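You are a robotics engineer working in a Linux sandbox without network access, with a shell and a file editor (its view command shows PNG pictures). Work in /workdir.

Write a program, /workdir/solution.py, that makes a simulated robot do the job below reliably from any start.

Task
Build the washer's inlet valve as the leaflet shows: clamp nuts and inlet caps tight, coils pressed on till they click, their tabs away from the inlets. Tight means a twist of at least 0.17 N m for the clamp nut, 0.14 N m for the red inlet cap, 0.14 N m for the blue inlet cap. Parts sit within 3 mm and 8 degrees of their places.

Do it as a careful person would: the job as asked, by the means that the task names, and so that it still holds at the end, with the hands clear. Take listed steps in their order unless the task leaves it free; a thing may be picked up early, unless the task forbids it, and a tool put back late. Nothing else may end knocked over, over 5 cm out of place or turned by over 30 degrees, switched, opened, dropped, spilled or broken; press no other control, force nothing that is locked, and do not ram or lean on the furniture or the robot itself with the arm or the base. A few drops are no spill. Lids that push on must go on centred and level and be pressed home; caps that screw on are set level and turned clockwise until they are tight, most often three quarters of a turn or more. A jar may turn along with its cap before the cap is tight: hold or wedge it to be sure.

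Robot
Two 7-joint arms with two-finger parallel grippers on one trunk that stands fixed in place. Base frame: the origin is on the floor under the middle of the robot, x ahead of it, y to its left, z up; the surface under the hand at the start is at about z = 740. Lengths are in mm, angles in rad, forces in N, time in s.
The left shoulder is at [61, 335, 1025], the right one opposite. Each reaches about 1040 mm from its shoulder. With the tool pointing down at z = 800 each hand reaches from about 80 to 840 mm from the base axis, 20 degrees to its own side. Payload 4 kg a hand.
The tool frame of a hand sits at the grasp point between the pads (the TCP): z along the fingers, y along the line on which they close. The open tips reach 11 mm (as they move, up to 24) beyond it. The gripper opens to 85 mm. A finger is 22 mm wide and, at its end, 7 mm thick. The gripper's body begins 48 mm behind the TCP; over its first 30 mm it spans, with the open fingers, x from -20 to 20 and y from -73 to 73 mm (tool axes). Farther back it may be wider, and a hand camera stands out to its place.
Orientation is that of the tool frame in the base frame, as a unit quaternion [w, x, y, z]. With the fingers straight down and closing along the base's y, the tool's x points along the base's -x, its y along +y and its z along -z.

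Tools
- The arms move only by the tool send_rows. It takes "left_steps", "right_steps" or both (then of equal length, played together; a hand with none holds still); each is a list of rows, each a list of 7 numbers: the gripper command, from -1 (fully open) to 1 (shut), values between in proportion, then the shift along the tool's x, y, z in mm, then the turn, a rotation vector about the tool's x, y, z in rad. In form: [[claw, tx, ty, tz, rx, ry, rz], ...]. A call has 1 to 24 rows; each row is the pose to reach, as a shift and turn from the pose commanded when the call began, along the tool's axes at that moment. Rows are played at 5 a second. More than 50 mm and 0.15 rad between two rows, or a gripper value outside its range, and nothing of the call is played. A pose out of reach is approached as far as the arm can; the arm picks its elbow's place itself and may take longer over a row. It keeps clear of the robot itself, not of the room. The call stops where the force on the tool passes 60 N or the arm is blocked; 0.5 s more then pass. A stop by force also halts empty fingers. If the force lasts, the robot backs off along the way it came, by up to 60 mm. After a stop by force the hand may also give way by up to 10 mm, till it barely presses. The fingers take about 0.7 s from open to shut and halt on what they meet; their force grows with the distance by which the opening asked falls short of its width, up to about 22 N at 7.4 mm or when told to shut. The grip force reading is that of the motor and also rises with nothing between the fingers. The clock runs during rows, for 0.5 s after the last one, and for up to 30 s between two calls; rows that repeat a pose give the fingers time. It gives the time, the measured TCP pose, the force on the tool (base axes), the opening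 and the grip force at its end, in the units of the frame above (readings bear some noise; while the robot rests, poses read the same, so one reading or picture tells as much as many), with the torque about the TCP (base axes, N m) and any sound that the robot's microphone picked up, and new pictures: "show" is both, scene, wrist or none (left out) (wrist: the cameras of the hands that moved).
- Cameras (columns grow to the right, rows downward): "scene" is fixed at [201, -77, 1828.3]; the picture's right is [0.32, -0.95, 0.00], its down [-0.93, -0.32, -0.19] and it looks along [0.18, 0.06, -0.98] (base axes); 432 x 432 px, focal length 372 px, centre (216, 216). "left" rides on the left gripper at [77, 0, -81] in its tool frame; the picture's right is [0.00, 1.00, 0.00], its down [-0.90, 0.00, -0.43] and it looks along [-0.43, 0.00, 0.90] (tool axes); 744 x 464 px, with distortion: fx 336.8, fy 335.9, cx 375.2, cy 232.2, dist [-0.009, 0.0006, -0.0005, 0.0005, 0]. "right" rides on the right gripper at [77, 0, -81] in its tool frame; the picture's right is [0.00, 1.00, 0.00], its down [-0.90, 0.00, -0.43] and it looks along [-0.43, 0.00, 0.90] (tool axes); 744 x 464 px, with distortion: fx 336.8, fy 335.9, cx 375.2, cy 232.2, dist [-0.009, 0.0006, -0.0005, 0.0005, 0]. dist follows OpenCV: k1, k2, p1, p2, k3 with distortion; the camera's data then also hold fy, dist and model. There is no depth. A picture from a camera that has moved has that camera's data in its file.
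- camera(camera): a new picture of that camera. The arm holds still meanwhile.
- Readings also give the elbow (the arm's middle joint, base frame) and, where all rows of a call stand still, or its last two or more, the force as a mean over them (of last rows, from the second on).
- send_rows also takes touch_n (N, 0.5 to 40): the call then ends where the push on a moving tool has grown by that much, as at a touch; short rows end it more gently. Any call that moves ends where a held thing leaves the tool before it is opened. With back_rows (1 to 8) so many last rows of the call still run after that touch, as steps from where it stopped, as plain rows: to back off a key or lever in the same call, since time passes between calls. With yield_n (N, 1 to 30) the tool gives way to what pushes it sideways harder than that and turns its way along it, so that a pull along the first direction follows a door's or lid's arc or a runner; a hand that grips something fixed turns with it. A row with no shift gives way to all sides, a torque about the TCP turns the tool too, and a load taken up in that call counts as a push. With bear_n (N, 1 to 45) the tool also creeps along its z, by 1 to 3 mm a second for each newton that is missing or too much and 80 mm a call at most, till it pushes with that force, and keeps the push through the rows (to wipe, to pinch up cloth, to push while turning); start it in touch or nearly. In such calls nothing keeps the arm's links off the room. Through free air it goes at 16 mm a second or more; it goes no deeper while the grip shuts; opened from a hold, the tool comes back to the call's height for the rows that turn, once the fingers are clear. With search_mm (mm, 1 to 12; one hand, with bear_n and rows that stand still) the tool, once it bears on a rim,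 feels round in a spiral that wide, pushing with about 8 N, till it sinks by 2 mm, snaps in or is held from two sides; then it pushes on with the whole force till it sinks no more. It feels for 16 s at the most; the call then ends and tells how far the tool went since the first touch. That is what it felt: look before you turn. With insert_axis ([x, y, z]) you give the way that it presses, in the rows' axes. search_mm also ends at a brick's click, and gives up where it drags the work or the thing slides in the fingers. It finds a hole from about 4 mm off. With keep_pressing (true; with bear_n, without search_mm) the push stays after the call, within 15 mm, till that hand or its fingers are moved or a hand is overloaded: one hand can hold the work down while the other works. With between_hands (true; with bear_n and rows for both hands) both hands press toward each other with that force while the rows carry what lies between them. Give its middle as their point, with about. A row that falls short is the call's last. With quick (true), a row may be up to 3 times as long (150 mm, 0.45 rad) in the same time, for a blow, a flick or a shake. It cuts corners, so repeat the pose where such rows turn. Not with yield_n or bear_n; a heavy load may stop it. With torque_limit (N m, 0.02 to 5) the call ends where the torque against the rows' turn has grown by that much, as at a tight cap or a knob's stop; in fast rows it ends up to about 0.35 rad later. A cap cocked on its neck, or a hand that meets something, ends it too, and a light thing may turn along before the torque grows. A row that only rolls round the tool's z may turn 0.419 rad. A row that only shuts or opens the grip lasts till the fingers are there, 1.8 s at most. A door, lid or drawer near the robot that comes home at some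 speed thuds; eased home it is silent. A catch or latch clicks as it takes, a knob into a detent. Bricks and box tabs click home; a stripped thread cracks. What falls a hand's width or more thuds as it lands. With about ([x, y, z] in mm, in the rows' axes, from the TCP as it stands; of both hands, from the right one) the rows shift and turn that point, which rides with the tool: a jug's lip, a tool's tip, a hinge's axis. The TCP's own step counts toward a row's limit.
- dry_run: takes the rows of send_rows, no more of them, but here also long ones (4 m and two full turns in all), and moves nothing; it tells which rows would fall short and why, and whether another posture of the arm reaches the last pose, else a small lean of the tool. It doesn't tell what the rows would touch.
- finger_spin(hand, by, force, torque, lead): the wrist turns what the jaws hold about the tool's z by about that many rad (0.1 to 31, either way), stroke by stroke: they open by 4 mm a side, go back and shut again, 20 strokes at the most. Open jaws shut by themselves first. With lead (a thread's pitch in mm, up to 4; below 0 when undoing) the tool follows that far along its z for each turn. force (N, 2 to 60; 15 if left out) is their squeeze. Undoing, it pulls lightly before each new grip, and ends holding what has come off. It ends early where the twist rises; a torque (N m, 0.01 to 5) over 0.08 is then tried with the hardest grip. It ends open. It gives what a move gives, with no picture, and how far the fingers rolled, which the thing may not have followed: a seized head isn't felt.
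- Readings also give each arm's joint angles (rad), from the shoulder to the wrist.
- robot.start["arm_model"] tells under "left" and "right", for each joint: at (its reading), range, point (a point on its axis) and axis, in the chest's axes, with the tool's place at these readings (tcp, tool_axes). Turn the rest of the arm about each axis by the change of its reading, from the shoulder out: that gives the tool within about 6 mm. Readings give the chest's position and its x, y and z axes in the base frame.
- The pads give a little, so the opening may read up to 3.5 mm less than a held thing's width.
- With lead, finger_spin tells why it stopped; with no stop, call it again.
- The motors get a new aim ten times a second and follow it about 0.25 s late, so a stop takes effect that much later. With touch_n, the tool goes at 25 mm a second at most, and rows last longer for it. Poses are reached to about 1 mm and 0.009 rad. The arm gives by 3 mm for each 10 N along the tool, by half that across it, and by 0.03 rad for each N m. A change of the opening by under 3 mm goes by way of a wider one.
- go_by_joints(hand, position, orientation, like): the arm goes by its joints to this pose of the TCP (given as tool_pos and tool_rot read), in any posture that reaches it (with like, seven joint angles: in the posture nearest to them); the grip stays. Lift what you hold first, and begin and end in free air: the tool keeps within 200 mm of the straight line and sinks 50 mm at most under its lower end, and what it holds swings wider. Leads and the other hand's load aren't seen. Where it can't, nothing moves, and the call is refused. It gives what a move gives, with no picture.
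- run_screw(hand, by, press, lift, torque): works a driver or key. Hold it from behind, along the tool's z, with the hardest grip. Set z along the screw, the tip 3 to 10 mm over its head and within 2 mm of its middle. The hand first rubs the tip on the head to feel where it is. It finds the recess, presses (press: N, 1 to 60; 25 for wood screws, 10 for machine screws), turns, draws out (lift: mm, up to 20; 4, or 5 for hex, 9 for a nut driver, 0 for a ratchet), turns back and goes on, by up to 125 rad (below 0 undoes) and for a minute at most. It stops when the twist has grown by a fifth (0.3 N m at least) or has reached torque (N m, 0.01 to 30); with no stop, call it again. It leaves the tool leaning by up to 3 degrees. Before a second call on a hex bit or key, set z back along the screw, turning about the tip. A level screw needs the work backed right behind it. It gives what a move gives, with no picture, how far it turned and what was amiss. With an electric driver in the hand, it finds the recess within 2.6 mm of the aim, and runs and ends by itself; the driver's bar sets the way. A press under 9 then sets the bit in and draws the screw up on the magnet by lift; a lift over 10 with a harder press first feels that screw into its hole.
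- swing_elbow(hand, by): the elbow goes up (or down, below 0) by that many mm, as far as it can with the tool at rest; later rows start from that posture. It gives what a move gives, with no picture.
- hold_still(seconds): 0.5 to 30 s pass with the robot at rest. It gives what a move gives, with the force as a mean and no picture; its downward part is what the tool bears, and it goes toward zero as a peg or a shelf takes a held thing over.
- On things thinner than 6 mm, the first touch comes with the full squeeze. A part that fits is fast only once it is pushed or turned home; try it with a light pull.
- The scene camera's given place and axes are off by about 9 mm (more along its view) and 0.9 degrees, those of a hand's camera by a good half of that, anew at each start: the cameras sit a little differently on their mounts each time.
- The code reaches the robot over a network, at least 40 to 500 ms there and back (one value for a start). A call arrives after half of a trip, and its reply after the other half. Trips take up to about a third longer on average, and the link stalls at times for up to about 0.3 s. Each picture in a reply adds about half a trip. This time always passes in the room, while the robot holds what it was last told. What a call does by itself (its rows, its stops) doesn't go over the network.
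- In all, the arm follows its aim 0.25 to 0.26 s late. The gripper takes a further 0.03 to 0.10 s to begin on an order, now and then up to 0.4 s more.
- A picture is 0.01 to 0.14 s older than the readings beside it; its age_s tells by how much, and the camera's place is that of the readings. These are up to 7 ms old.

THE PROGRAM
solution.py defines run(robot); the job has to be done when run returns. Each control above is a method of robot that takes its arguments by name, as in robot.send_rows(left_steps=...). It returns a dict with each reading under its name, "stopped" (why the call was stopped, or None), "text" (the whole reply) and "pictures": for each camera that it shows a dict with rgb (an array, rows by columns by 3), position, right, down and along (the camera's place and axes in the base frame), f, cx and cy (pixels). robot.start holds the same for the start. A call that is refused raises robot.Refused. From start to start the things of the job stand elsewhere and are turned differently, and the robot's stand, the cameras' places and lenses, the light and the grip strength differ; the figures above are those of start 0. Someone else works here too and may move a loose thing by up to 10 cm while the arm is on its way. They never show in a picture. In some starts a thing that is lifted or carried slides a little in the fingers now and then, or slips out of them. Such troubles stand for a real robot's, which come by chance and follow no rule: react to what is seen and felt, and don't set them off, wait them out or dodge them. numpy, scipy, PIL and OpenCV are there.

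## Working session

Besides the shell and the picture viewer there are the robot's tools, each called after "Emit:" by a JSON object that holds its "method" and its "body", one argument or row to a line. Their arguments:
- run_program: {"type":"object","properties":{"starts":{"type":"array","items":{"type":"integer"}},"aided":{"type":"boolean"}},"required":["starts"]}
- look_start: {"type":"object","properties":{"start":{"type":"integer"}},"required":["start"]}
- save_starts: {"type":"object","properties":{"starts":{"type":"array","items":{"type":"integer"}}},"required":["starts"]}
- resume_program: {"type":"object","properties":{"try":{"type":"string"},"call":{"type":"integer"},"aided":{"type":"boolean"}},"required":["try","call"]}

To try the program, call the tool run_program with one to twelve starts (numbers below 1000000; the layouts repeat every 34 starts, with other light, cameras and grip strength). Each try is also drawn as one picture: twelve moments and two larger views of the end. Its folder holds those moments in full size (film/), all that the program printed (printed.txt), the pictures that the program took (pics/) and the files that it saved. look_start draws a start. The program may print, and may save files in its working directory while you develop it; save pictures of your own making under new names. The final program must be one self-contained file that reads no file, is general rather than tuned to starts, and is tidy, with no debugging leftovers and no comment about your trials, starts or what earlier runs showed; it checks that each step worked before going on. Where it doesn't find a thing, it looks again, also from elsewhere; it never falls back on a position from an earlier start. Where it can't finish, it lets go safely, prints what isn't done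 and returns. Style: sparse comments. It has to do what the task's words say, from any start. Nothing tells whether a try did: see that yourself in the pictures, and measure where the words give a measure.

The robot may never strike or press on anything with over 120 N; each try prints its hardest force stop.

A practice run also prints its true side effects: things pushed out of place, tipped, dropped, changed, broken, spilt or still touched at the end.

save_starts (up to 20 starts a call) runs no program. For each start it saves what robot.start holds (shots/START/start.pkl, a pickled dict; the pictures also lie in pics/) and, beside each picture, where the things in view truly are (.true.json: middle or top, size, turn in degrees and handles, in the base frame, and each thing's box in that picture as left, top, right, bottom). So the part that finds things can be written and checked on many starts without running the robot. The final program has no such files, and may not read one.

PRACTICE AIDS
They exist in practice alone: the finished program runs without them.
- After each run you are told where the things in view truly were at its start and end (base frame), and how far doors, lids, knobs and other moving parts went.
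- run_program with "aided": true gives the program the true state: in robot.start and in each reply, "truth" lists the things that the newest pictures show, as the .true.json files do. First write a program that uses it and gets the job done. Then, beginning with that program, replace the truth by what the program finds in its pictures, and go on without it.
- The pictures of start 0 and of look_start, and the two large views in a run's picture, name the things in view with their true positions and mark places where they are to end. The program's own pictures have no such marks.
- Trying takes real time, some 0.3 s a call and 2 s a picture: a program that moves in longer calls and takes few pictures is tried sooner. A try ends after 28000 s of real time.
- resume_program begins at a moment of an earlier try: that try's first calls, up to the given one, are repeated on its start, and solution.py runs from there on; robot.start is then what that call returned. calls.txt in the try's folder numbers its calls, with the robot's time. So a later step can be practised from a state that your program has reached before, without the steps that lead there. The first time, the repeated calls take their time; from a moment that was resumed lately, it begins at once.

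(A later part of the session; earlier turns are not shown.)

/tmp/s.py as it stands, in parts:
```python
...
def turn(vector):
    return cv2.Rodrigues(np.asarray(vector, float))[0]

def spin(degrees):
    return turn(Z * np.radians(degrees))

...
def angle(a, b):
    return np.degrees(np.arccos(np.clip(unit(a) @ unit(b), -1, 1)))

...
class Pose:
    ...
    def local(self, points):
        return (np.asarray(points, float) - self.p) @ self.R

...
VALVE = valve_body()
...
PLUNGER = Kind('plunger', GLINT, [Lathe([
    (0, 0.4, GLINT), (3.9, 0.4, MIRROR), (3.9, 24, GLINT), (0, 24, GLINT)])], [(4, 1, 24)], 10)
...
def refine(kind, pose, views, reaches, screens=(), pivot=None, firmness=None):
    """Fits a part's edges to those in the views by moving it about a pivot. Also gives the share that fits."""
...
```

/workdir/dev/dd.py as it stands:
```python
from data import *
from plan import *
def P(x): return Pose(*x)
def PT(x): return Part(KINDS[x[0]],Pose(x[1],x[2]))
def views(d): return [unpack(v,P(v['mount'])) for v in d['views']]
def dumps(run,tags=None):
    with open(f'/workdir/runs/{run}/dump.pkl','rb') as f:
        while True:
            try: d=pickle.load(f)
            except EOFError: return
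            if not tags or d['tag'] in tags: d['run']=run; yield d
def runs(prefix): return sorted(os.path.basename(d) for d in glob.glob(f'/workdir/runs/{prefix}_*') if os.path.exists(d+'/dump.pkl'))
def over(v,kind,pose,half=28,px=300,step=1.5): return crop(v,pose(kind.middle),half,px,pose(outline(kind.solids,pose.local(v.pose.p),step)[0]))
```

View /workdir/tmp/a.png

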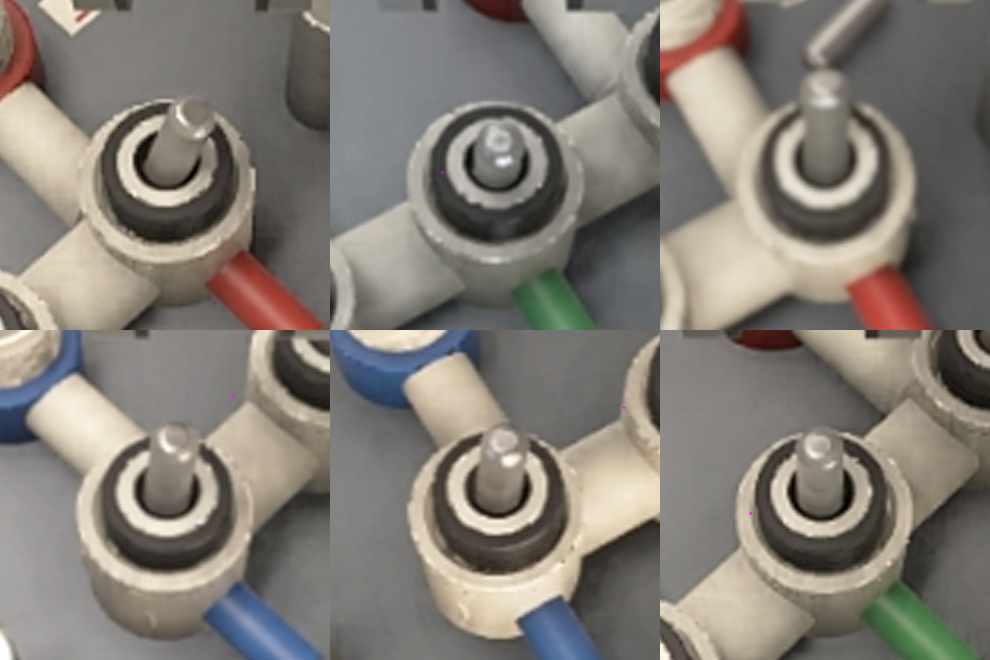

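```bash
cd /workdir/dev; cat clues.py; grep -h -E "touch plunger guide" ../runs/02[27]_*/log.txt | sed -E 's/.*\[ *([-0-9.]+) +([-0-9.]+) +([-0-9.]+) *\] entry.*/\3/' | sort -n | tr '\n' ' '
```

```text
from view import *  #DEV
from parts import *  #DEV


# ---------------------------------------------------------------- what stands out from the table

TONES = np.float32([[1 / 3, 1 / 3, 1 / 3], [1, 0, -1], [-0.5, 1, -0.5]])
GROUND_TONE = {MAT: (0.0, -0.29, 0.015), TABLE: (0.08, 0.02, 0.035)}
# Lightness and its spread, hue, saturation and its spread, and the spread across the hue.
COLOURS = {RED: (-0.55, 0.5, -25, 0.85, 0.3, 0.1), GREEN: (-0.6, 0.5, 108, 0.45, 0.15, 0.14),
           BLUE: (-0.5, 0.5, 182, 0.8, 0.2, 0.045), YELLOW: (0.03, 0.25, 20.5, 1.2, 0.3, 0.04),
           BRASS: (-0.25, 0.45, 17.7, 0.9, 0.33, 0.04), CREAM: (0.28, 0.28, 15.5, 0.32, 0.08, 0.025),
           WHITE: (0.52, 0.2, 30, 0.02, 0.07, 0.025), BLACK: (-1.0, 0.36, 0, 0.0, 0.14, 0.035),
           STEEL: (0.38, 0.25, 0, 0.01, 0.1, 0.03), MIRROR: (-0.15, 0.4, 0, -0.1, 0.2, 0.035)}
COVERED, SEAM = WHITE, WOOD


def level_ground(points):
    """What shows at some points of the table top's plane."""
    x, y = points[..., 0], points[..., 1]
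    return np.select([(x < TABLE_FRONT) | (y > TABLE_LEFT), (x > 330) | (y < np.maximum(-520, 0.93 * x - 655))],
                     [FLOOR, COVERED], TABLE)


def half_rays(view):
    shape = view.size[1] // 2, view.size[0] // 2
    return view.rays(lattice(*map(np.arange, shape))[:, ::-1] * 2 + 0.5), shape


def backdrop(view, things):
    """For every other pixel, the ground that should show there."""
    eye, (rays, shape) = view.pose.p, half_rays(view)
    depth = (TABLE_Z - eye[2]) / np.minimum(rays[:, 2], -1e-3)
    label = level_ground(eye + depth[:, None] * rays)
    for solids, pose in things:
        o, d = pose.local(eye), rays @ pose.R
        corners = np.vstack([solid.edges(o, 6)[0] for solid in solids])
        near = np.flatnonzero(Box(*zip(corners.min(0) - 1, corners.max(0) + 1), 0).cast(o, d)[0] < np.inf)
        t, material = cast(solids, o, d[near])
        hit = t < depth[near]
        label[near[hit]], depth[near[hit]] = material[hit], t[hit]
    label = np.uint8(label.reshape(shape))
    covered = cv2.dilate(np.uint8((label < SLATE) | (view.free[::2, ::2] == 0)), np.ones((3, 3), np.uint8))
    label[cv2.morphologyEx(label, cv2.MORPH_GRADIENT, np.ones((3, 3), np.uint8)) > 0] = SEAM
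    label[covered > 0] = COVERED
    return label


def tones(rgb):
    return np.log(rgb + np.float32(12)) @ TONES.T


def smooth(image, weight, sigma):
    small = cv2.resize(np.dstack([image * weight[..., None], weight]), None, fx=0.25, fy=0.25, interpolation=cv2.INTER_AREA)
    total = sum(share * blurred(small, sigma * k / 4) for k, share in ((1, 1), (3, 0.03), (12, 1e-3)))
    total += 1e-5 * small.mean((0, 1))
    return cv2.resize(total[..., :3] / np.maximum(total[..., 3:], 1e-12), image.shape[1::-1])


def bell(tone, centre, spreads):
    return np.exp(-0.5 * (((tone - np.float32(centre)) / np.float32(spreads)) ** 2).sum(-1))


def study(view, leaflet):
    """Notes the ground in a view, and the light and colour cast that its bare stretches tell."""
    label = backdrop(view, [(BOARD, Pose()), (RINGS, Pose()), (VALVE, Pose()), (LEAFLET_RIM, leaflet)])
    excess = tones(cv2.resize(view.rgb, label.shape[::-1], interpolation=cv2.INTER_AREA))
    for material, own in GROUND_TONE.items():
        excess[label == material] -= np.float32(own)
    bare = np.float32(label >= MAT) + np.float32(1e-4)
    light = np.median(excess[bare >= bare.max()], 0)
    for sigma, spreads in ((40, (0.3, 0.06, 0.04)), (20, (0.15, 0.05, 0.03)), (10, (0.1, 0.04, 0.025))):
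        weight = bare * (bell(excess, light, spreads) + 1e-6)
        light = smooth(excess, weight, sigma)
    for material in (MAT, TABLE):
        own = weight * (label == material)
        if own.sum() > 200:
            light[label == material] = smooth(excess, own, 8)[label == material]
    view.label, view.light = label, np.float16(light)
    view.slate = np.median((excess - light)[label == SLATE], 0) if (label == SLATE).any() else np.zeros(3)
    return view


def covered(view, parts):
    """The view, with what known parts hide left out of its ground."""
    view = copy.copy(view)
    view.label = view.label.copy()
    for part in parts:
        for piece in part.kind.pieces:
            corners = cv2.convexHull(np.int32(np.rint(view.project(part.pose(piece)).clip(-4000, 4000) / 2)))
            cv2.fillConvexPoly(view.label, corners, COVERED)
            cv2.polylines(view.label, [corners], True, COVERED, 2)
    return view


def evidence(tone, label, slate, materials, scale):
    """For each material: 1 where a pixel looks like it, -1 where like the ground, 0 where neither or unknown."""
    bare = np.zeros(label.shape, np.float32)
    for material, own in GROUND_TONE.items():
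        here = label == material
        bare[here] = (4 * bell(tone[here], own, (0.06, 0.035, 0.025)) +
                      0.7 * bell(tone[here], np.add(own, (-0.15, 0.01, 0)), (0.22, 0.05, 0.025)))
    bare[label == SLATE] = 3 * bell(tone[label == SLATE], slate - (0.1, 0, 0), (0.25, 0.07, 0.03))
    bare[label == SEAM] = 1.5 * bell(tone[label == SEAM], (0, 0.05, 0.04), (0.3, 0.25, 0.05))
    bare[label == FLOOR] = 1.3 * bell(tone[label == FLOOR], (-0.75, 0.12, 0.005), (0.6, 0.17, 0.03))

    def shown(material):
        lightness = np.ascontiguousarray(tone[..., 0])
        if material == LID:
            slope = np.hypot(*np.gradient(blurred(lightness, scale))) * scale
            colour = np.max([shown(RED), shown(BLUE), 0.8 * shown(STEEL)], 0)
            return colour + 0.5 * colour.clip(0) * np.tanh((0.012 - slope) / 0.005)
        if material == GLINT:
            plain, glint = (label != COVERED) & (label != SEAM), 0
            for region in (np.float32(plain & side) + 1e-4 for side in (label == FLOOR, label != FLOOR)):
                around = blurred(lightness * region, 3 * scale) / blurred(region, 3 * scale)
                glint += blurred((lightness - around).clip(0) * region, scale)
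            return np.tanh((glint * bell(tone[..., 1:], (-0.05, 0.01), (0.3, 0.08)) - 0.025) / 0.04) * plain
        light, light_spread, hue, saturation, *spreads = COLOURS[material]
        like = bell(tone @ np.float32(turn(X * np.radians(hue))), (light, saturation, 0), (light_spread, *spreads)) ** 0.7
        return ((like - bare) / (like + bare + 0.06)).clip(-0.4 if material == MIRROR else -1) * (label != COVERED)
    return np.array([shown(material) for material in materials])


def ridges(tone, label, scale):
    """For six directions: how clear an edge runs that way."""
    tone = blurred(tone, 0.7)
    gx, gy = (cv2.Sobel(tone, -1, *order, scale=scale / 8) for order in ((1, 0), (0, 1)))
    maps = np.array([np.linalg.norm(gy * np.cos(a) - gx * np.sin(a), axis=2) for a in np.radians(np.arange(0, 180, 30))])
    usual = blurred(np.float32(maps.max(0)), 3 * scale)
    return np.tanh((maps - 0.5 * maps.max(0) - 0.4 * usual - 0.003) / (0.3 * usual + 0.01)).clip(-0.4) * (label != COVERED) * (label != SEAM)


# ---------------------------------------------------------------- finding parts

def clearance(points):
    """Signed distance to the table, the board and the valve's base."""
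    distance = points[..., 2] - TABLE_Z
    for box in (BOARD[0], VALVE[0]):
        out = np.abs(points - (box.low + box.high) / 2) - (box.high - box.low) / 2
        distance = np.minimum(distance, np.linalg.norm(out.clip(0), axis=-1) + out.max(-1).clip(max=0))
    return distance


DISC = np.array([spot for spot in lattice(*[np.arange(-3, 4) / 5] * 2, [0]) if spot @ spot < 0.45])
ALL_TURNS = np.array([spin(137.508 * i) @ turn(Y * np.arccos(z)) for i, z in enumerate(np.linspace(1, -1, 400))])


class Site:
    """What some views show about one spot, for trying poses of parts against."""

    def __init__(self, views, centre, radius=46.0, size=116):
        self.size = size
        ring = centre + radius / 3 * np.array([X, Y, -X, -Y, Z, 0 * Z])
        merit = [view.sees(ring).mean() ** 2 / np.linalg.norm(view.pose.p - centre) for view in views]
        self.views = [views[i] for i in np.argsort(merit)[::-1][:6] if merit[i] > max(0.3 * max(merit), 1 / 1500)]
        self.centre, self.cameras, self.maps, self.known = centre, [], [], []
        self.scale = self.size / 2 / radius
        grid = lattice(*[np.arange(self.size) - self.size / 2 + 0.5] * 2, [0])[:, [1, 0, 2]] / self.scale
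        for view in self.views:
            R = along_axis(unit(centre - view.pose.p))
            uv = np.float32(view.project(centre + grid @ R.T)).reshape(self.size, self.size, 2)
            label = cv2.remap(view.label, uv / 2 - 0.25, None, cv2.INTER_NEAREST, borderValue=COVERED)
            tone = tones(sample(view.rgb, uv)) - sample(np.float32(view.light), uv / 2 - 0.25)
            maps = np.vstack([evidence(tone, label, view.slate, range(SLATE), self.scale), ridges(tone, label, self.scale)])
            self.maps.append(np.float32([blurred(m, 0.8) for m in maps]))
            self.known.append(label != COVERED)
            self.cameras.append((Pose(view.pose.p, R), float(self.scale * np.linalg.norm(centre - view.pose.p))))

    def read(self, index, rows, centres, Rs):
        """What one view tells of sample rows at many poses, and where in it they fall."""
        camera, f = self.cameras[index]
        A = np.float32(np.swapaxes(Rs, 1, 2) @ camera.R)
        q = rows[..., :3] @ A + np.float32(camera.local(centres))[:, None]
        u, v = ((q[..., i] / q[..., 2] * f + self.size / 2).astype(np.int32).clip(0, self.size - 1) for i in (0, 1))
        layer, half = rows[..., 6].astype(np.int32), rows.shape[1] // 2
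        t = rows[:, half:, 3:6] @ A
        layer[:, half:] = SLATE + (np.arctan2(t[..., 1], t[..., 0]) * (6 / np.pi) + 6.5).astype(np.int32) % 6
        return (self.maps[index].take((layer * self.size + v) * self.size + u) * rows[..., 7]).sum(1), (v, u)

    def scores(self, kind, centres, Rs):
        total = 0
        for index, (camera, _) in enumerate(self.cameras):
            eye = unit(np.einsum('pi,pij->pj', camera.p - centres, Rs))
            step = 6 if kind.turned else 15
            polar = step * np.rint(np.degrees(np.arccos(eye[:, 2].clip(-1, 1))) / step)
            azimuth = 0 if kind.turned else 30 * np.rint(np.degrees(np.arctan2(eye[:, 1], eye[:, 0])) / 30) % 360
            sides, which = np.unique(polar * 360 + azimuth, return_inverse=True)
            rows = np.array([kind.look(*divmod(side, 360)) for side in sides])[which]
            total += self.read(index, rows, centres, along_axis(Rs[:, :, 2], camera.p - centres) if kind.turned else Rs)[0]
        return total

    def polish(self, kind, centre, R, spread):
        def poses(x):
            return centre + x[:, :3], R @ Rotation.from_rotvec(np.radians(x[:, 3:])).as_matrix()
        x, score = climb(lambda x: grounded(kind, self.scores(kind, *poses(x)), *poses(x)), np.zeros(6), spread, 5, 48)
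        return score, *(a[0] for a in poses(x[None]))

    def judge(self, kind, pose, reaches=(3, 2)):
        """The part at about this pose, fitted to its edges and scored closely."""
        pose = refine(kind, pose, self.views, reaches)[0]
        # A long edge looks much like a lying plunger, but goes on beyond its ends.
        shifts = (0, 26, -26) if kind is PLUNGER and abs(pose.axis[2]) < 0.6 else (0,)
        place, total, shown, whole = (pose(kind.middle + np.outer(shifts, Z)), np.array([pose.R for _ in shifts])), 0, 20, 20
        for index, view in enumerate(self.views):
            rows = np.tile(kind.samples(pose.local(view.pose.p), 400, 400), (len(shifts), 1, 1))
            score, pixels = self.read(index, rows, *place)
            total, shown, whole = total + score, shown + self.known[index][pixels][0] @ rows[0, :, 7], whole + rows[0, :, 7].sum()
        total = grounded(kind, total - total[1:].max(initial=0), *place)[0]
        return Part(kind, pose, total / len(self.views), total / shown, shown / whole)

    def search(self, kind):
        """The part of this kind that fits best here."""
        axes = [(0, 0), (180, 0)] + [(tilt, yaw) for tilt in (25, 50, 75, 90, 107, 140) for yaw in range(0, 360, 30)]
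        turns = np.array([spin(yaw) @ turn(Y * np.radians(tilt)) for tilt, yaw in axes])
        lift = -((kind.hull - kind.middle) @ turns[:, 2].T).min(0)
        spots = self.centre + DISC * kind.radius
        spots[:, 2] = ground(spots)
        spots = np.vstack([spots, spots[spots[:, 2] > spots[:, 2].min()] * [1, 1, 0] + spots[:, 2].min() * Z])
        rough = np.array([self.scores(kind.body, spots + h * Z, np.tile(R, (len(spots), 1, 1))) for R, h in zip(turns, lift)])
        spread = np.array([2, 2, 2.5, 8, 8, 0])
        found = [self.polish(kind.body, spots[rough[i].argmax()] + lift[i] * Z, turns[i], spread)
                 for i in sorted({0, *distinct(turns, rough.max(1), 3)})]
        centre = max(found, key=lambda f: f[0])[1]
        rough = self.scores(kind.body, np.tile(centre, (len(ALL_TURNS), 1)), ALL_TURNS)
        found += [self.polish(kind.body, centre, ALL_TURNS[i], spread * 0.7) for i in distinct(ALL_TURNS, rough, 4)]
        scores, centres, turns = map(np.array, zip(*found))
        best = max((self.judge(kind.body, centred(kind, centres[i], turns[i])) for i in {0, *distinct(turns, scores, 3, 12)}),
                   key=lambda part: part.score)
        parts = [best] if kind.turned else []
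        for flip in (DOWN,) if kind.turned else (DOWN, np.eye(3)):
            rolls = np.array([best.pose.R @ flip @ spin(roll) for roll in range(0, 1 if kind.turned else 360, 10)])
            R = rolls[self.scores(kind, np.tile(best.centre, (len(rolls), 1)), rolls).argmax()]
            parts.append(self.judge(kind, centred(kind, *self.polish(kind, best.centre, R, spread / 3)[1:])))
        parts.sort(key=lambda part: -part.score)
        parts[0].lead = parts[0].score - parts[1].score
        return parts[0]


def distinct(turns, scores, count, apart=35):
    chosen = []
    for i in np.argsort(-scores):
        if len(chosen) < count and all(angle(turns[i, :, 2], turns[j, :, 2]) > apart for j in chosen):
            chosen.append(i)
    return chosen


def centred(kind, centre, R):
    return Pose(centre - R @ kind.middle, R)


def settled(part):
    """The part, put squarely on the ground if it is nearly so and has nothing to lean on."""
    kind, R = part.kind, part.pose.R
    if kind is PLUNGER and R[2, 2] < 0:
        R = R @ DOWN
    tilt, level = angle(R[:, 2], Z), np.ptp(ground(part.pose(kind.hull))) == 0
    upright, flat = tilt < (12 if level else 4), kind is PLUNGER and tilt > (70 if level else 80)
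    if upright or flat:
        R = spin(heading(R[:, 0])) if upright else along_axis(unit(R[:, 2] * [1, 1, 0]), Z)
    part.pose = centred(kind, part.centre, R)
    gap = part.pose(kind.hull)[:, 2].min() - ground(part.centre)
    if upright and abs(gap) < 3 or flat and abs(gap) < 5:
        part.pose = part.pose.moved(-gap * Z)
    part.centre = part.pose(kind.middle)
    return part


def grounded(kind, scores, centres, Rs):
    """Scores, less a share for parts that hover over the ground or sink into it."""
    gap = clearance(centres[:, None] + (kind.hull - kind.middle) @ np.swapaxes(Rs, 1, 2)).min(1)
    return scores - np.abs(scores) * 0.03 * (np.abs(gap) - 1).clip(0, 15)


def votes(views, spots, colours):
    """For each colour: how well the views agree that something of it is at each spot."""
    total, count = np.zeros((len(colours),) + spots.shape[:-1], np.float32), np.zeros(spots.shape[:-1], np.float32)
    for view in views:
        tone = tones(cv2.resize(view.rgb, view.label.shape[::-1], interpolation=cv2.INTER_AREA)) - view.light
        uv = np.float32(view.project(spots) / 2 - 0.25)
        weight = np.float32(220 / np.linalg.norm(spots - view.pose.p, axis=-1)) ** 2
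        count += weight * sample(np.float32(view.label != COVERED), uv)
        for layer, image in zip(total, evidence(tone, view.label, view.slate, colours, 0.7)):
            layer += weight * sample(blurred(np.float32(image), 0.8), uv)
    return dict(zip(colours, (total - 0.3) / (count + 0.5)))


def refine(kind, pose, views, reaches, screens=(), pivot=None, firmness=None):
    """Fits a part's edges to those in the views by moving it about a pivot. Also gives the share that fits."""
    views, share = [view for view in views if view.sees(pose(kind.skin)).mean() > 0.1], 0.0
    firmness = np.array(firmness or (1, 1, 1, 0.1, 0.1, 1e6 if kind.turned else 0.1))
    for reach in reaches if views else ():
        edges = [Edges(view, kind.solids, pose, reach, 1 + kind.radius / 30, screens) for view in views]
        about = pivot or pose @ Pose(kind.middle)
        own = about.inverse() @ pose

        def misses(x):
            return np.concatenate([e.misses(about.nudged(x) @ own) for e in edges])
        weights = np.concatenate([e.weight for e in edges])
        x = least_squares(misses, np.zeros(6), weights, reach / 3, firmness)
        pose, share = about.nudged(x) @ own, weights @ np.exp(-0.5 * misses(x) ** 2) / sum(e.worth.sum() for e in edges)
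    return pose, share


def tab_turn(view, pose):
    """By how many degrees a coil's brass spades are turned from where this pose has them; None if they do not show."""
    aside, y, x, z = lattice((-1.6, 0, 1.6), (-4.35, 4.35), np.arange(20, 27), np.arange(15, 21)).T
    yaws = np.arange(-45, 45.1, 0.5)
    tone = np.log(sample(view.rgb, view.project(pose(placed(np.c_[x, y + aside, z], np.outer(yaws, Z), 0)))) + np.float32(12))
    yellow = (tone[..., :2].min(-1) - tone[..., 2]).clip(0).reshape(len(yaws), 3, 2, -1).mean(-1)
    each = yellow[:, 1] - (yellow[:, 0] + yellow[:, 2]) / 2
    score = each.mean(1) + each.min(1)
    best = yaws[score.argmax()]
    return best if score.max() > 1.8 * score[np.abs(yaws - best) > 7].max() + 0.02 else None


def in_hand(views, kind, held):
    """The pose of a part between the pads, given where it was: it may have slid, tipped or been caught off centre."""
    def fit(start, free, doubt):
        pose, share = refine(kind, start, views, (4, 2), pivot=Pose(start(kind.middle)),
                             firmness=[0.3 if i in free else 1e6 for i in range(6)])
        return pose, share - doubt - 0.008 * np.linalg.norm(pose(kind.middle) - middle)
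    views = [copy.copy(view).place(Pose(), view.tool.inverse() @ view.pose) for view in views]
    middle = held(kind.middle)
    if kind is PLATE:
        return max((fit(held.moved(z * Z), (0, 2, 4), 0) for z in (0, 3)), key=lambda f: f[1])
    tipped = [fit(centred(kind, middle + z * Z, turn(Y * np.radians(tilt)) @ held.R), (2, 4), 0.12)
              for z in (0, 4) for tilt in (-18, -8, 8, 18)]
    pose, share = max([fit(held.moved(z * Z), [2], 0) for z in range(-4, max(11, int(2 * kind.middle[2]) - 16), 2)]
                      + [fit(held.moved(x * X), [0], 0.1) for x in (-6, -3, 3, 6)]
                      + [f for f in tipped if angle(f[0].axis, held.axis) > 5], key=lambda f: f[1])
    # Along the line of sight the picture tells little: all but a clear slide downward is likelier a shift sideways.
    slide, sight = (pose(kind.middle) - middle)[2], middle - CAMERA.p
    if slide < 2.1 and angle(pose.axis, held.axis) < 5:
        pose = pose.moved(-sight / sight[2] * slide)
        pose = pose.moved(-np.clip(0.35 * (pose(kind.middle) - middle), -0.5, 0.5))
    return pose, share


def plate_at(views, spots, vote):
    """The plate, from the largest patch of steel."""
    count, labels, stats, _ = cv2.connectedComponentsWithStats(cv2.morphologyEx(
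        np.uint8(vote > 0.1), cv2.MORPH_CLOSE, np.ones((5, 5), np.uint8)))
    if count < 2:
        return []
    patch = spots[labels == 1 + stats[1:, cv2.CC_STAT_AREA].argmax()]
    centre = patch.mean(0)
    R = along_axis(Z, np.cross(np.linalg.eigh(np.cov((patch - centre).T * [[1], [1], [0]] + 1e-3 * np.eye(3, len(patch))))[1][:, 2], Z))
    site = Site(views, centre, 150, 208)
    found = [site.polish(PLATE, centre * [1, 1, 0] + z * Z, R @ turn(Y * np.radians(tilt)), (5, 8, 4, 1.5, 8, 2))
             for tilt, z in ((0, 6), (0, -6), (18, 1), (-18, 1), (180, 6))]
    _, centre, R = site.polish(PLATE, *max(found, key=lambda f: f[0])[1:], (1.5, 2, 2, 0.5, 4, 0.6))
    return [site.judge(PLATE, centred(PLATE, centre, R), (4, 3, 2))]


def locate(views, wanted, known, letdowns):
    """The best few parts of each wanted kind (kind: count) that the views show, but for the known ones.

    What has let the hand down at a spot may be no part at all, and counts for less each time.
    """
    def merit(part):
        return part.score * 0.7 ** sum(other.kind is part.kind and np.linalg.norm(other.centre - part.centre) < 22 for other in letdowns)
    spots = lattice(np.arange(-235, 240, 2.5), np.arange(-480, 438, 2.5), [0]).reshape(190, -1, 3)
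    spots[..., 2] = ground(spots)
    layers = np.float32([spots + height * Z for height in (5, 12, 24)])
    found, fresh = [], list(known)
    for stage in ([PLATE], KINDS[1:7], KINDS[7:10], [PLUNGER]):
        views = [covered(view, fresh) for view in views]
        kinds, fresh, guesses = [kind for kind in stage if wanted.get(kind)], [], []
        vote = votes(views, layers, list({kind.colour for kind in kinds})) if kinds else {}
        for kind in kinds:
            best = vote[kind.colour].max(0)
            if kind is PLATE:
                guesses += plate_at(views, spots, best)
                continue
            best = blurred(best, 0.5 if kind is PLUNGER else 2)
            peaks = np.flatnonzero((best == cv2.dilate(best, np.ones((9, 9), np.uint8))) & (best > (-0.3 if kind is PLUNGER else -0.15)))
            count = wanted[kind] + (6 if kind is PLUNGER else 3) + sum(other.kind is kind for other in letdowns)
            for peak in peaks[np.argsort(-best.flat[peaks])][:count]:
                site = Site(views, spots.reshape(-1, 3)[peak] + kind.middle)
                if site.views:
                    guesses.append(site.search(kind))
        for part in sorted(guesses, key=merit, reverse=True):
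            part.why = 'full' if sum(other.kind is part.kind for other in fresh) >= wanted[part.kind] else 'overlap' if any(  #DEV
                np.linalg.norm(other.centre - part.centre) < 18 for other in fresh) else 'weak'  #DEV
            REJECTS.append(part)  #DEV
            if (part.fit > (0.05 if part.kind is PLUNGER else 0.12) and level_ground(part.centre + (3 if part.kind in COILS else -3) * X) == TABLE
                    and sum(other.kind is part.kind for other in fresh) < wanted[part.kind]
                    and all(np.linalg.norm(other.centre - part.centre) > 18 for other in fresh)):
                fresh.append(part)
        found += fresh
    return found
REJECTS = []  #DEV
-0.1 0. 0.2 0.2 0.2 0.2 0.2 0.3 0.3 0.3 0.3 0.4 0.4 0.4 0.4 0.4 0.4 0.4 0.4 0.5 0.5 0.5 0.5 0.5 0.5 0.5 0.5 0.6 0.7 0.7 0.7 0.8 0.8 4.8 5.1 6.3 6.5 6.8 6.9 7. 7.1 7.1 7.2 7.5 8. 8.4 8.5 17.5 17.9 22. 23.2 
```

```bash
cd /workdir/dev; cat plan.py room.py; cat mkresume.py build.sh
```

```text
from room import *  #DEV
from clues import *  #DEV


# ---------------------------------------------------------------- planning

MOST_LEAN = 64
PAD_SPOTS = lattice(np.arange(-15, 15.1, 1.5), [0], np.arange(-24, 10, 1.5))


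class Move:
    """A way to take a part: tool is the TCP's pose, held the part's pose in the hand, and width the part's there.

    rest is the tilt at which it is to be set down on the mat, or None if it goes straight to its seat.
    """

    def __init__(self, arm, part, tool, held, width, opening, rest=None):
        self.arm, self.part, self.tool, self.width, self.opening, self.rest = arm, part, tool, width, opening, rest
        self.held, self.taken, self.early = held, held, 0.0


def way_up(tool):
    """The steepest direction in which the open fingers slide off what is between them."""
    return unit(Z - tool.R[2, 1] * tool.R[:, 1])


def breadth(kind, held):
    return 2 * np.abs(held(kind.hull)[:, 1]).max()


def clear_opening(arm, room, kind, tool, held, width):
    """The opening with which the hand best gets to a pose, and a cost for how tight that is."""
    if not (arm.reaches(tool) and arm.reaches(tool.moved(80 * way_up(tool)))):
        return 0, np.inf
    passing = held(kind.skin) - np.arange(0, 50, 7)[:, None, None] * (way_up(tool) @ tool.R)
    passing = passing[(np.abs(passing[..., 0]) < 14) & (passing[..., 2] < tip_reach(width) + 2.5)]
    options = [(0, np.inf)]
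    for extra in (14, 10, 7, 4):
        opening = min(85, 2 * np.abs(passing[:, 1]).max(initial=width / 2) + extra)
        margin = min(room.spare(tool.moved(h * way_up(tool)), width, opening) for h in (0, 20))
        if margin >= 0:
            options.append((opening, 1.5 * max(0, 5 - margin) + 40 / extra))
        if margin >= 4:
            break
    return min(options, key=lambda option: option[1])


def seat_tools(arm, room, seat, held, width):
    """(cost, pose) for each pose of the tool that puts the held part on its seat, best first."""
    options = []
    for yaw in range(0, 360, 15 if seat.kind.turned else 180 if seat.kind is PLATE else 360):
        tool = seat.pose @ Pose(R=spin(yaw)) @ held.inverse()
        if arm.reaches(tool) and arm.reaches(tool.moved(60 * Z)):
            margin = room.spare(tool.moved(Z), width, width + 6)
            options.append((abs(arm.roll(tool) - 180) / 45 - min(margin, 4) + 20 * (margin < 0), tool))
    return sorted(options, key=lambda option: option[0])


def strain(arm, tool):
    """A cost for working far across the body, and for changing the hand's place or turn."""
    return (max(0, -arm.side * tool.p[1]) / 40 + min(np.linalg.norm(tool.p - arm.pose.p), 300) / 300
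            + min(np.linalg.norm(turn_between(arm.pose.R, tool.R)), 0.5) * 2)


def top_holds(kind):
    """(cost, pose of the tool in the part's frame) for each hold from above. A coil's tab faces the camera."""
    radius, _, top = kind.bands[0]
    if kind is PLATE:
        holds = [(yaw, shift, abs(shift) / 4) for yaw in (90, 270) for shift in (0, 12, -12, 24, -24)]
    elif kind.turned:
        holds = [(yaw, 0, 0) for yaw in range(0, 360, 15)]
    else:
        holds = [(180 + skew, 0, abs(skew) / 4) for skew in (0, 8, -8, 16, -16, 24, -24)]
    return [(cost + rise, Pose((0, shift, kind.tips + rise + tip_reach(2 * radius)), facing(yaw)))
            for rise in (0, 2.5, 5, 6.5) if kind.tips + rise < top - 3.3 for yaw, shift, cost in holds]


def takers(arms, room, seat):
    """The arms that can put a part on this seat."""
    return [arm for arm in arms if seat_tools(arm, room, seat, top_holds(seat.kind)[0][1].inverse(), 0)]


def direct_move(arms, room, part, seat):
    """The best hold from above with which an upright part can go straight to its seat."""
    kind, width, options = part.kind, 2 * part.kind.bands[0][0], []
    for arm in takers(arms, room, seat) if angle(part.pose.axis, Z) < (25 if kind is PLATE else 1) else ():
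        for cost, hold in top_holds(kind):
            tool = part.pose @ hold
            if arm.reaches(tool):
                options.append((cost + strain(arm, tool) + arm.effort(tool), arm, tool, hold.inverse()))
    best, move = np.inf, None
    for cost, arm, tool, held in sorted(options, key=lambda option: option[0]):
        if cost < best:
            opening, tightness = clear_opening(arm, room, kind, tool, held, width)
            if cost + tightness < best and (kind.turned or any(
                    option[0] < 10 for option in seat_tools(arm, room, seat, held, width))):
                best, move = cost + tightness, Move(arm, part, tool, held, width, opening)
    return move


def viewpoints(arm, room, target, distances):
    """Poses from which the arm's camera looks straight at a spot."""
    poses = [Pose(target, facing(yaw, pitch)) @ Pose(-CAMERA.p - distance * CAMERA.axis)
             for distance in distances for yaw in range(0, 360, 30) for pitch in (-25, -5, 15, 28)]
    return [pose for pose in poses if arm.reaches(pose) and arm.effort(pose) < 4 and room.headroom(pose, 85) > 14]


def pad_places(kind, R):
    """Rows (place of the TCP, width, cost) of the holds that the pads can take with tool axes R, in the part's frame."""
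    rows, skin = [], kind.skin @ R
    for radius, low, high in kind.bands:
        tip, heights = tip_reach(2 * radius), np.linspace(low, high, 24)
        line = heights[:, None] * R[2]
        places = line.mean(0) - PAD_SPOTS - tip * Z
        q = line - places[:, None]
        on_pad = (np.abs(q[..., 0]) < 11) & (q[..., 2] < tip)
        overlap = on_pad.mean(1) * (high - low)
        off_middle = np.abs(on_pad @ heights / np.maximum(on_pad.sum(1), 1) - kind.middle[2])
        q = skin[np.abs(skin[:, 1]) > radius + 0.3] - places[:, None]
        good = (overlap > 4.4) & ~((np.abs(q[..., 0]) < 13) & (q[..., 2] < tip + 2)).any(1)
        cost = 40 / np.clip(overlap, 1, 14) + off_middle / 6 + np.abs(PAD_SPOTS[:, 0]) / 20
        rows.append(np.c_[places @ R.T, np.full(len(places), 2 * radius), cost][good])
    return np.vstack(rows)


def resting(kind, held, tilt):
    """The tool's pose that rests the held part at this tilt on level ground, its middle over the origin."""
    pitch = np.degrees(np.arctan2(held.axis[0], -held.axis[2]))
    pitch = min(((pitch + sign * tilt + 180) % 360 - 180 for sign in (1, -1)), key=abs)
    R = facing(0, -pitch)
    return Pose(-(R @ held(kind.middle)) * [1, 1, 0] - (held(kind.hull) @ R[2]).min() * Z, R)


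def rests(room, move, takers):
    """Poses of the tool that set the held part down on bare mat within reach of a taker, best first."""
    arm, kind, held = move.arm, move.part.kind, move.held
    spots = lattice(np.arange(-170, 81, 15), np.arange(-330, 331, 15), [0])
    free = room.bare[cells(spots)]
    span = np.min([np.linalg.norm((spots - taker.shoulder)[:, :2], axis=1) for taker in takers], 0)
    cost = np.linalg.norm(spots - move.part.centre, axis=1) / 12 - np.minimum(free, 55) + (span - 600).clip(0) / 3
    tool = resting(kind, held, move.rest or 0)
    for spot in [spots[i] for i in np.argsort(cost) if free[i] > min(kind.radius, 22) + 10 and span[i] < 690][:80]:
        tools = [pose for pose in (Pose(spot, spin(yaw)) @ tool for yaw in range(0, 360, 30)) if arm.reaches(pose)]
        for pose in sorted(tools, key=arm.effort):
            if (room.above((pose @ held)(kind.skin), 8) > -1 and arm.reaches(pose.moved(80 * Z))
                    and room.spare(pose.moved(3 * Z), move.width, min(85, breadth(kind, held) + 10)) >= 4):
                yield pose


def side_holds(room, kind, pose, tilt):
    """(cost, pose of the tool in the part's frame, width) for each hold that keeps off the ground now and at this tilt."""
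    level = heading(pose.R[2]) if angle(pose.axis, Z) > 1 else 0
    for yaw, pitch in lattice(level + np.arange(0, 360, 11.25), np.arange(-180, 180, 7.5)):
        R = facing(yaw, pitch)
        world = pose.R @ R
        down = resting(kind, Pose(R=R.T), tilt)
        leans = np.array([angle(world[:, 2], -Z), angle(down.axis, -Z)])
        if leans.max() > MOST_LEAN or abs(world[2, 1]) > 0.6:
            continue
        rows = pad_places(kind, R)
        y, tip = rows[:, 3:4] / 2, tip_reach(rows[:, 3:4])
        ends = lattice((-11, 0, 11), (-1, 1), (0, 7, 14))
        corners = np.stack(np.broadcast_arrays(ends[:, 0], ends[:, 1] * (y + ends[:, 2]), tip), -1) @ R.T + rows[:, None, :3]
        points = pose(corners)
        good = ((points[..., 2] - room.maps[2][cells(points)]).min(1) > 1.0) & (down(corners @ R)[..., 2].min(1) > 2.0)
        if good.any():
            *place, width, cost = rows[good][rows[good, 4].argmin()]
            cost += ((leans / 35) ** 2).sum() + 8 * abs(world[2, 1])
            if tilt and kind in COILS:  # A tab that lies sideways is in the way of the next hold.
                rise = 90 - angle(down.R @ R[0], Z)
                cost += 0.8 * min(abs(rise + 28), max(0, 65 - rise))
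            yield cost, Pose(place, R), width


def side_moves(arms, room, part, tilt):
    """Moves, best first, that take a part as it lies and let it be set down at a tilt."""
    kind, moves = part.kind, []
    ends = [part.pose] + [centred(kind, part.centre, part.pose.R @ DOWN)] * (kind is PLUNGER and not tilt)
    for pose in ends:
        for (cost, hold, width), arm in itertools.product(side_holds(room, kind, pose, tilt), arms):
            tool = pose @ hold
            opening, tightness = clear_opening(arm, room, kind, tool, hold.inverse(), width)
            if opening:
                moves.append((cost + tightness + strain(arm, tool) + arm.effort(tool),
                              Move(arm, part, tool, hold.inverse(), width, opening, tilt)))
    return [move for _, move in sorted(moves, key=lambda option: option[0])]


def good_rests(arms, room, move, seat):
    """Where to set the part down so that it can go on from there: to its seat, or from its side to its foot."""
    kind = move.part.kind
    for tool in itertools.islice(rests(room, move, seat and not move.rest and takers(arms, room, seat) or arms), 120):
        part = Part(kind, tool @ move.held)
        if move.rest:
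            ahead = [Pose(part.centre + 8 * Z, facing(heading(part.pose.axis) + 180, kind.lying / 2 + more)) for more in (-12, 10)]
            good = any(all(arm.reaches(pose) and arm.effort(pose) < 2.5 and room.spare(pose, 10, 50) >= 4
                           for pose in (pose @ Pose(-22 * Z, spin(flip)) for pose in ahead))
                       for arm in arms for flip in (0, 180)) and side_moves(arms, room, part, 0)
        else:
            good = not seat or direct_move(arms, room, part, seat)
        if good:
            yield tool


def best_move(arms, room, part, seat=None):
    """The next move that brings a part nearer to its seat; with no seat, one that gets it out of the way."""
    move = seat and direct_move(arms, room, part, seat)
    for tilt in () if move else (0, part.kind.lying):
        for option in side_moves(arms, room, part, tilt)[:10]:
            if next(good_rests(arms, room, option, seat), None):
                return option
    return move


def best_drag(arms, room, part):
    """How the shut fingertips, pressed on its top, can draw a part out of a corner: (arm, pose of the tool, shift) or None."""
    kind, tops = part.kind, np.full(CELLS, -np.inf, np.float32)
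    stamp(tops, kind.solids, part.pose, 2 * kind.radius)
    crest = CORNER + CELL * np.argwhere(tops > tops.max() - 0.8)
    crest = np.c_[crest[[0, len(crest) // 2, -1]], np.full(3, tops.max())]
    core = part.pose(np.outer((0.3, 1, 1.7), kind.middle))
    free = (room.maps[0] < part.pose(kind.hull)[:, 2].min() + 3) & (level_ground(
        CORNER + CELL * lattice(*map(np.arange, CELLS))).reshape(CELLS) == TABLE)
    space = CELL * cv2.distanceTransform(np.uint8(free), cv2.DIST_L2, 3)
    ways = sorted((spin(yaw)[:, 0] for yaw in range(0, 360, 15)),
                  key=lambda way: -sum(space[cells(core + far * way)].min() for far in (4, 8, 14, 20)))
    offsets, leans = lattice((-7, 0, 7), (-4, 0, 4), [0]), 0.2 * np.array([0 * X, X, -X, Y, -Y])
    for way in ways[:6]:
        options = []
        for spot, yaw, lean, offset in itertools.product(crest, range(0, 360, 30), leans, offsets):
            tool = Pose(spot, facing(yaw) @ turn(lean)) @ Pose(offset - tip_reach(0) * Z)
            margin = min(room.spare(tool.moved(far * way - Z), 0, 0) for far in (0, 13, 26))
            cost = tool.R @ offset @ way / 4 + np.linalg.norm((spot - part.centre)[:2]) / 8 + 8 * np.linalg.norm(lean) - min(margin, 4)
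            options += [(cost + arm.effort(tool) + strain(arm, tool), arm, tool) for arm in arms if margin >= 0 and arm.reaches(tool)]
        if options:
            return *min(options, key=lambda option: option[0])[1:], 26 * way
    return None
from arm import *  #DEV


# ---------------------------------------------------------------- keeping clear

CELL, CORNER, CELLS = 2.0, np.array([-340.0, -620.0]), (410, 620)
LOOSE_TOP = 46.0


def crate(xs, ys, zs, step):
    """Points on the faces of a box."""
    axes = [np.linspace(*ends, int((ends[1] - ends[0]) / step) + 2) for ends in (xs, ys, zs)]
    points = lattice(*axes)
    return points[((points == points[0]) | (points == points[-1])).any(1)]


@functools.lru_cache(64)
def hand_points(narrow, wide):
    """Points on the fingers while they close from one gap to the other, and on the rest of the hand."""
    y, tip = wide / 2, tip_reach(narrow)
    fingers = np.vstack([crate((-11, 11), (narrow / 2, y + 7), (tip - 12, tip), 4),
                         crate((-11, 11), (y + 2, y + 13), (tip - 38, tip - 6), 6)])
    links = np.vstack([crate((-20, 20), (y, y + 31), (tip - 52, tip - 38), 12), crate((-20, 20), (0, 73), (-90, -62), 14)])
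    barrel = np.array([(r * np.cos(a), r * np.sin(a), z) for a in np.radians(np.arange(0, 360, 24))
                       for r, z in ((25, -50), (38, -100), (40, -130), (46, -170), (46, -220), (50, -270), (55, -330))])
    rest = [links, links * [1, -1, 1], barrel, crate((-54, -30), (-19, 19), (-122, -82), 14),
            crate((66, 101), (-14, 14), (-115, -78), 14), crate((38, 78), (-46, 46), (-172, -150), 20)]
    return np.vstack([fingers, fingers * [1, -1, 1]]), np.vstack(rest)


def cells(points):
    index = np.clip(np.rint((points[..., :2] - CORNER) / CELL).astype(int), 0, np.array(CELLS) - 1)
    return index[..., 0], index[..., 1]


def stamp(heights, solids, pose, radius):
    """Raises a height map to the top of some solids."""
    low, high = cells(pose.p - radius), cells(pose.p + radius)
    window = heights[low[0]:high[0] + 1, low[1]:high[1] + 1]
    spots = CORNER + CELL * lattice(np.arange(low[0], high[0] + 1), np.arange(low[1], high[1] + 1))
    eye = pose.p + 3e4 * Z
    rays = unit(np.c_[spots, np.zeros(len(spots))] - eye)
    depth = np.concatenate([cast(solids, pose.local(eye), rays[i:i + 8000] @ pose.R)[0] for i in range(0, len(rays), 8000)])
    np.maximum(window, (eye[2] + depth * rays[:, 2]).reshape(window.shape), out=window)


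def fixed_heights(leaflet):
    heights = np.full(CELLS, TABLE_Z, np.float32)
    stamp(heights, BOARD + RINGS, Pose(), 360)
    stamp(heights, VALVE, Pose(), 125)
    if leaflet:
        stamp(heights, LEAFLET, leaflet, 340)
    else:
        heights[:] = np.maximum(heights, (1.73 * (CORNER[0] + CELL * np.arange(CELLS[0]) - 130))[:, None].clip(max=260))
    return heights


class Room:
    """How high things stand around the valve, widened by several margins."""

    def __init__(self, heights):
        self.maps = {margin: cv2.dilate(heights, cv2.getStructuringElement(cv2.MORPH_ELLIPSE, (margin + 1,) * 2))
                     for margin in (0, 2, 4, 8)}
        self.maps[16] = np.maximum(cv2.dilate(heights, np.ones((17, 17), np.uint8)), LOOSE_TOP)
        self.bare = CELL * cv2.distanceTransform(np.uint8(np.abs(heights) < 0.5), cv2.DIST_L2, 3)

    def above(self, points, margin):
        return (points[..., 2] - self.maps[margin][cells(points)]).min()

    def spare(self, pose, narrow, wide):
        """The widest margin that the hand keeps at a pose; below 0 if it would touch something."""
        fingers, rest = (pose(points) for points in hand_points(round(narrow), round(wide)))
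        if self.above(rest, 4) < 4:
            return -1
        for margin in (8, 4, 2, 0):
            if self.above(fingers, margin) > 0.6:
                return min(margin, 8 if self.above(rest, 8) > 10 else 2)
        return -1

    def headroom(self, pose, gap, load=()):
        """The height of the hand and its load over all that may stand beneath."""
        fingers, rest = hand_points(round(gap), round(gap))
        return self.above(pose(np.vstack([fingers[::5], rest, *load])), 16)

    def route(self, arm, goal, load=()):
        """Poses that lead up, across and down to the goal, or None."""
        gap = min(max(arm.opening, arm.gap), 85)
        start = arm.pose
        ends = [end.moved(Z * max(0, 14 - self.headroom(end, gap, load))) for end in (start, goal)]
        for draw, lift in ((0, 0), (0, 25), (0, 50), (60, 30), (0, 90), (120, 60), (-80, 60), (-160, 120), (60, 160)):
            stops = [ends[0], ends[1]]
            if lift:
                direct = arm.path(*ends, step=20)
                stops[1:1] = [pose.moved(lift * Z + draw * unit((arm.shoulder - pose.p) * [1, 1, 0]))
                              for pose in (direct[len(direct) // 5], direct[len(direct) * 4 // 5])]
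            legs = list(zip(stops, stops[1:]))
            checks = [pose for leg in legs for pose in arm.path(*leg, step=20)]
            if all(self.headroom(pose, gap, load) > 10 for pose in checks) and all(
                    arm.posture(pose) is not None for pose in checks):
                poses = [pose for leg in legs for pose in arm.path(*leg)]
                if ends[0].p[2] > start.p[2]:
                    poses = arm.path(start, ends[0], 20) + [ends[0]] + poses
                if ends[1].p[2] > goal.p[2]:
                    poses += [ends[1]] * 2 + arm.path(ends[1], goal, 15)
                if arm.can_play(poses):
                    return poses
        return None
# mkresume.py run call 'body'  -> appends a practice run() to solution.py
from dd import *
run,call,body=sys.argv[1],int(sys.argv[2]),sys.argv[3]
s=int(run.split('start')[1]); st=pickle.load(open(f'/workdir/shots/{s}/start.pkl','rb')) if s<34 else pickle.load(open(f'/workdir/shots/{s%34}/start.pkl','rb'))
D=[d for d in dumps(run) if d['call']<=call]
sv=[d for d in D if d['tag']=='survey'][0]
mounts={'right':sv['views'][0]['mount'],'left':sv['views'][-1]['mount']}
frames={}
for d in dumps(run,['held']):
    for n,m in mounts.items():
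        if np.allclose(m[0],d['views'][0]['mount'][0],atol=.01): frames[n]=d['frame']
for n in mounts: frames.setdefault(n,list(frames.values())[0])
nf=max(len(d['fitted']) for d in D if 'fitted' in d)
loose=[d for d in D if 'others' in d][-1]['others']
L=lambda x:[np.array(a).tolist() if not isinstance(a,int) else a for a in x]
open('/workdir/solution.py','a').write(f'''

def run(robot):
    robot.start.setdefault('arm_model', {json.loads(json.dumps(st['arm_model'],default=lambda a:np.array(a).tolist()))!r})
    robot = Spy(robot); job = Job(robot)
    for arm in job.arms:
        arm.reframe(Pose(*{ {n:L(f) for n,f in frames.items()}!r}[arm.name])); arm.mount = Pose(*{ {n:L(f) for n,f in mounts.items()}!r}[arm.name]); arm.opening = min(85, arm.gap)
    job.leaflet = Pose(*{L(sv['leaflet'])!r}); job.fixed = fixed_heights(job.leaflet); job.fitted = SEATS[:{nf}]; job.surveys = 1
    job.loose = [p for p in (Part(KINDS[k], Pose(p, R), fit=0.5) for k, p, R in {[L(x) for x in loose]!r}) if p.centre[2] < 35]
    left, right = job.arms; seat = SEATS[{nf}]
    {body}
    job.leave()
''')
#!/bin/bash
# ./build.sh [final]
cd /workdir/dev; pat='#DEV'; [ "$1" = final ] && pat='#DEV\|#LOG'
for f in geom shapes view parts clues arm room plan log job; do grep -v "$pat" $f.py; echo; done | cat -s > /tmp/s.py
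python3 - <<'P'
import re
s=open('/tmp/s.py').read()
s=re.sub(r'\n+(?=(def |class |@functools|# -----))',lambda m:'\n\n\n',s)
s=re.sub(r'(@functools[^\n]*)\n\n\n',r'\1\n',s)
s=re.sub(r'(# -----[^\n]*)\n\n\n',r'\1\n\n',s)
open('/workdir/solution.py','w').write(s.rstrip()+'\n')
P
cd /workdir; python3 -c "import solution" && wc -l solution.py
```

```bash
cd /workdir/dev; cat > tq.py <<'E'
from dd import *
def lean(view, seat, screens):
    kind=seat.kind
    starts=[seat.pose]+[seat.pose@Pose(R=turn(spin(y)[:,0]*np.radians(12))) for y in range(0,360,60)]
    fits=[refine(kind,s,[view],(4,3,2),screens,pivot=seat.pose,firmness=(2,2,1e3,0.1,0.1,1e6)) for s in starts]
    return max(fits,key=lambda f:f[1])
out=[]
for run in runs('022')+runs('026')+runs('027'):
    for d in dumps(run,['verify']):
        seat=PT(d['seat'])
        if seat.kind is not PLUNGER: continue
        v=views(d)[0]; fr=P(d['frame'])
        ts=[t for t in d['truth'] if 'steel' in t['name'] and np.linalg.norm(fr.local(t['centre'])-seat.centre)<6]
        screens=[(VALVE,Pose())]+[(PT(p).kind.solids,PT(p).pose) for p in d['fitted']]
        pose,share=lean(v,seat,screens)
        tt=min(ts[0]['tilt'],180-ts[0]['tilt']) if ts else -1
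        out.append((tt,round(angle(pose.axis,Z),1),round(share,2),round(np.linalg.norm(pose.p-seat.pose.p),1)))
for o in sorted(out): print(*o,end=' | ')
E
time python3 tq.py
```

```text
-1 5.6 0.74 2.0 | -1 10.3 0.78 0.9 | -1 12.8 0.73 0.9 | -1 13.8 0.9 0.1 | -1 14.7 0.76 1.0 | 0 0.5 0.8 1.2 | 0 0.5 0.83 0.4 | 0 0.7 0.8 0.9 | 0 0.9 0.92 0.9 | 0 1.0 0.74 0.4 | 0 1.2 0.76 0.6 | 0 1.3 0.84 0.6 | 0 1.4 0.86 0.4 | 0 1.5 0.8 0.7 | 0 1.5 0.87 0.3 | 0 1.7 0.89 0.3 | 0 3.4 0.78 1.6 | 0 10.7 0.77 1.0 | 0 11.6 0.87 0.9 | 0 11.7 0.82 0.4 | 0 11.9 0.84 0.6 | 0 12.4 0.83 0.6 | 0 12.7 0.84 0.9 | 0 12.7 0.92 0.3 | 0 13.1 0.79 0.4 | 0 13.1 0.8 0.2 | 0 13.1 0.89 0.4 | 0 13.2 0.89 0.2 | 0 13.3 0.91 0.3 | 0 13.4 0.81 0.4 | 0 13.4 0.88 0.5 | 0 13.4 0.91 0.7 | 0 13.4 0.92 0.5 | 0 13.5 0.88 0.3 | 0 13.5 0.88 0.5 | 0 13.6 0.83 0.5 | 0 13.6 0.84 0.9 | 0 13.6 0.88 0.6 | 0 13.7 0.88 0.4 | 0 13.8 0.83 0.4 | 0 13.8 0.9 0.4 | 0 13.8 0.9 0.5 | 0 13.9 0.88 0.4 | 0 13.9 0.89 0.6 | 0 14.0 0.8 0.7 | 0 14.0 0.9 0.6 | 0 14.0 0.92 0.4 | 0 14.3 0.91 0.4 | 0 14.4 0.88 0.2 | 0 14.5 0.9 0.3 | 0 14.6 0.85 0.3 | 0 15.0 0.84 0.2 | 0 15.2 0.9 0.3 | 0 15.3 0.85 0.2 | 0 16.3 0.88 0.3 | 5 11.3 0.81 0.3 | 6 1.4 0.74 0.8 | 14 11.6 0.89 0.4 | 14 15.0 0.87 0.5 | 18 16.7 0.78 0.6 | 
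real	0m8.449s
user	0m7.048s
sys	0m1.038s
```

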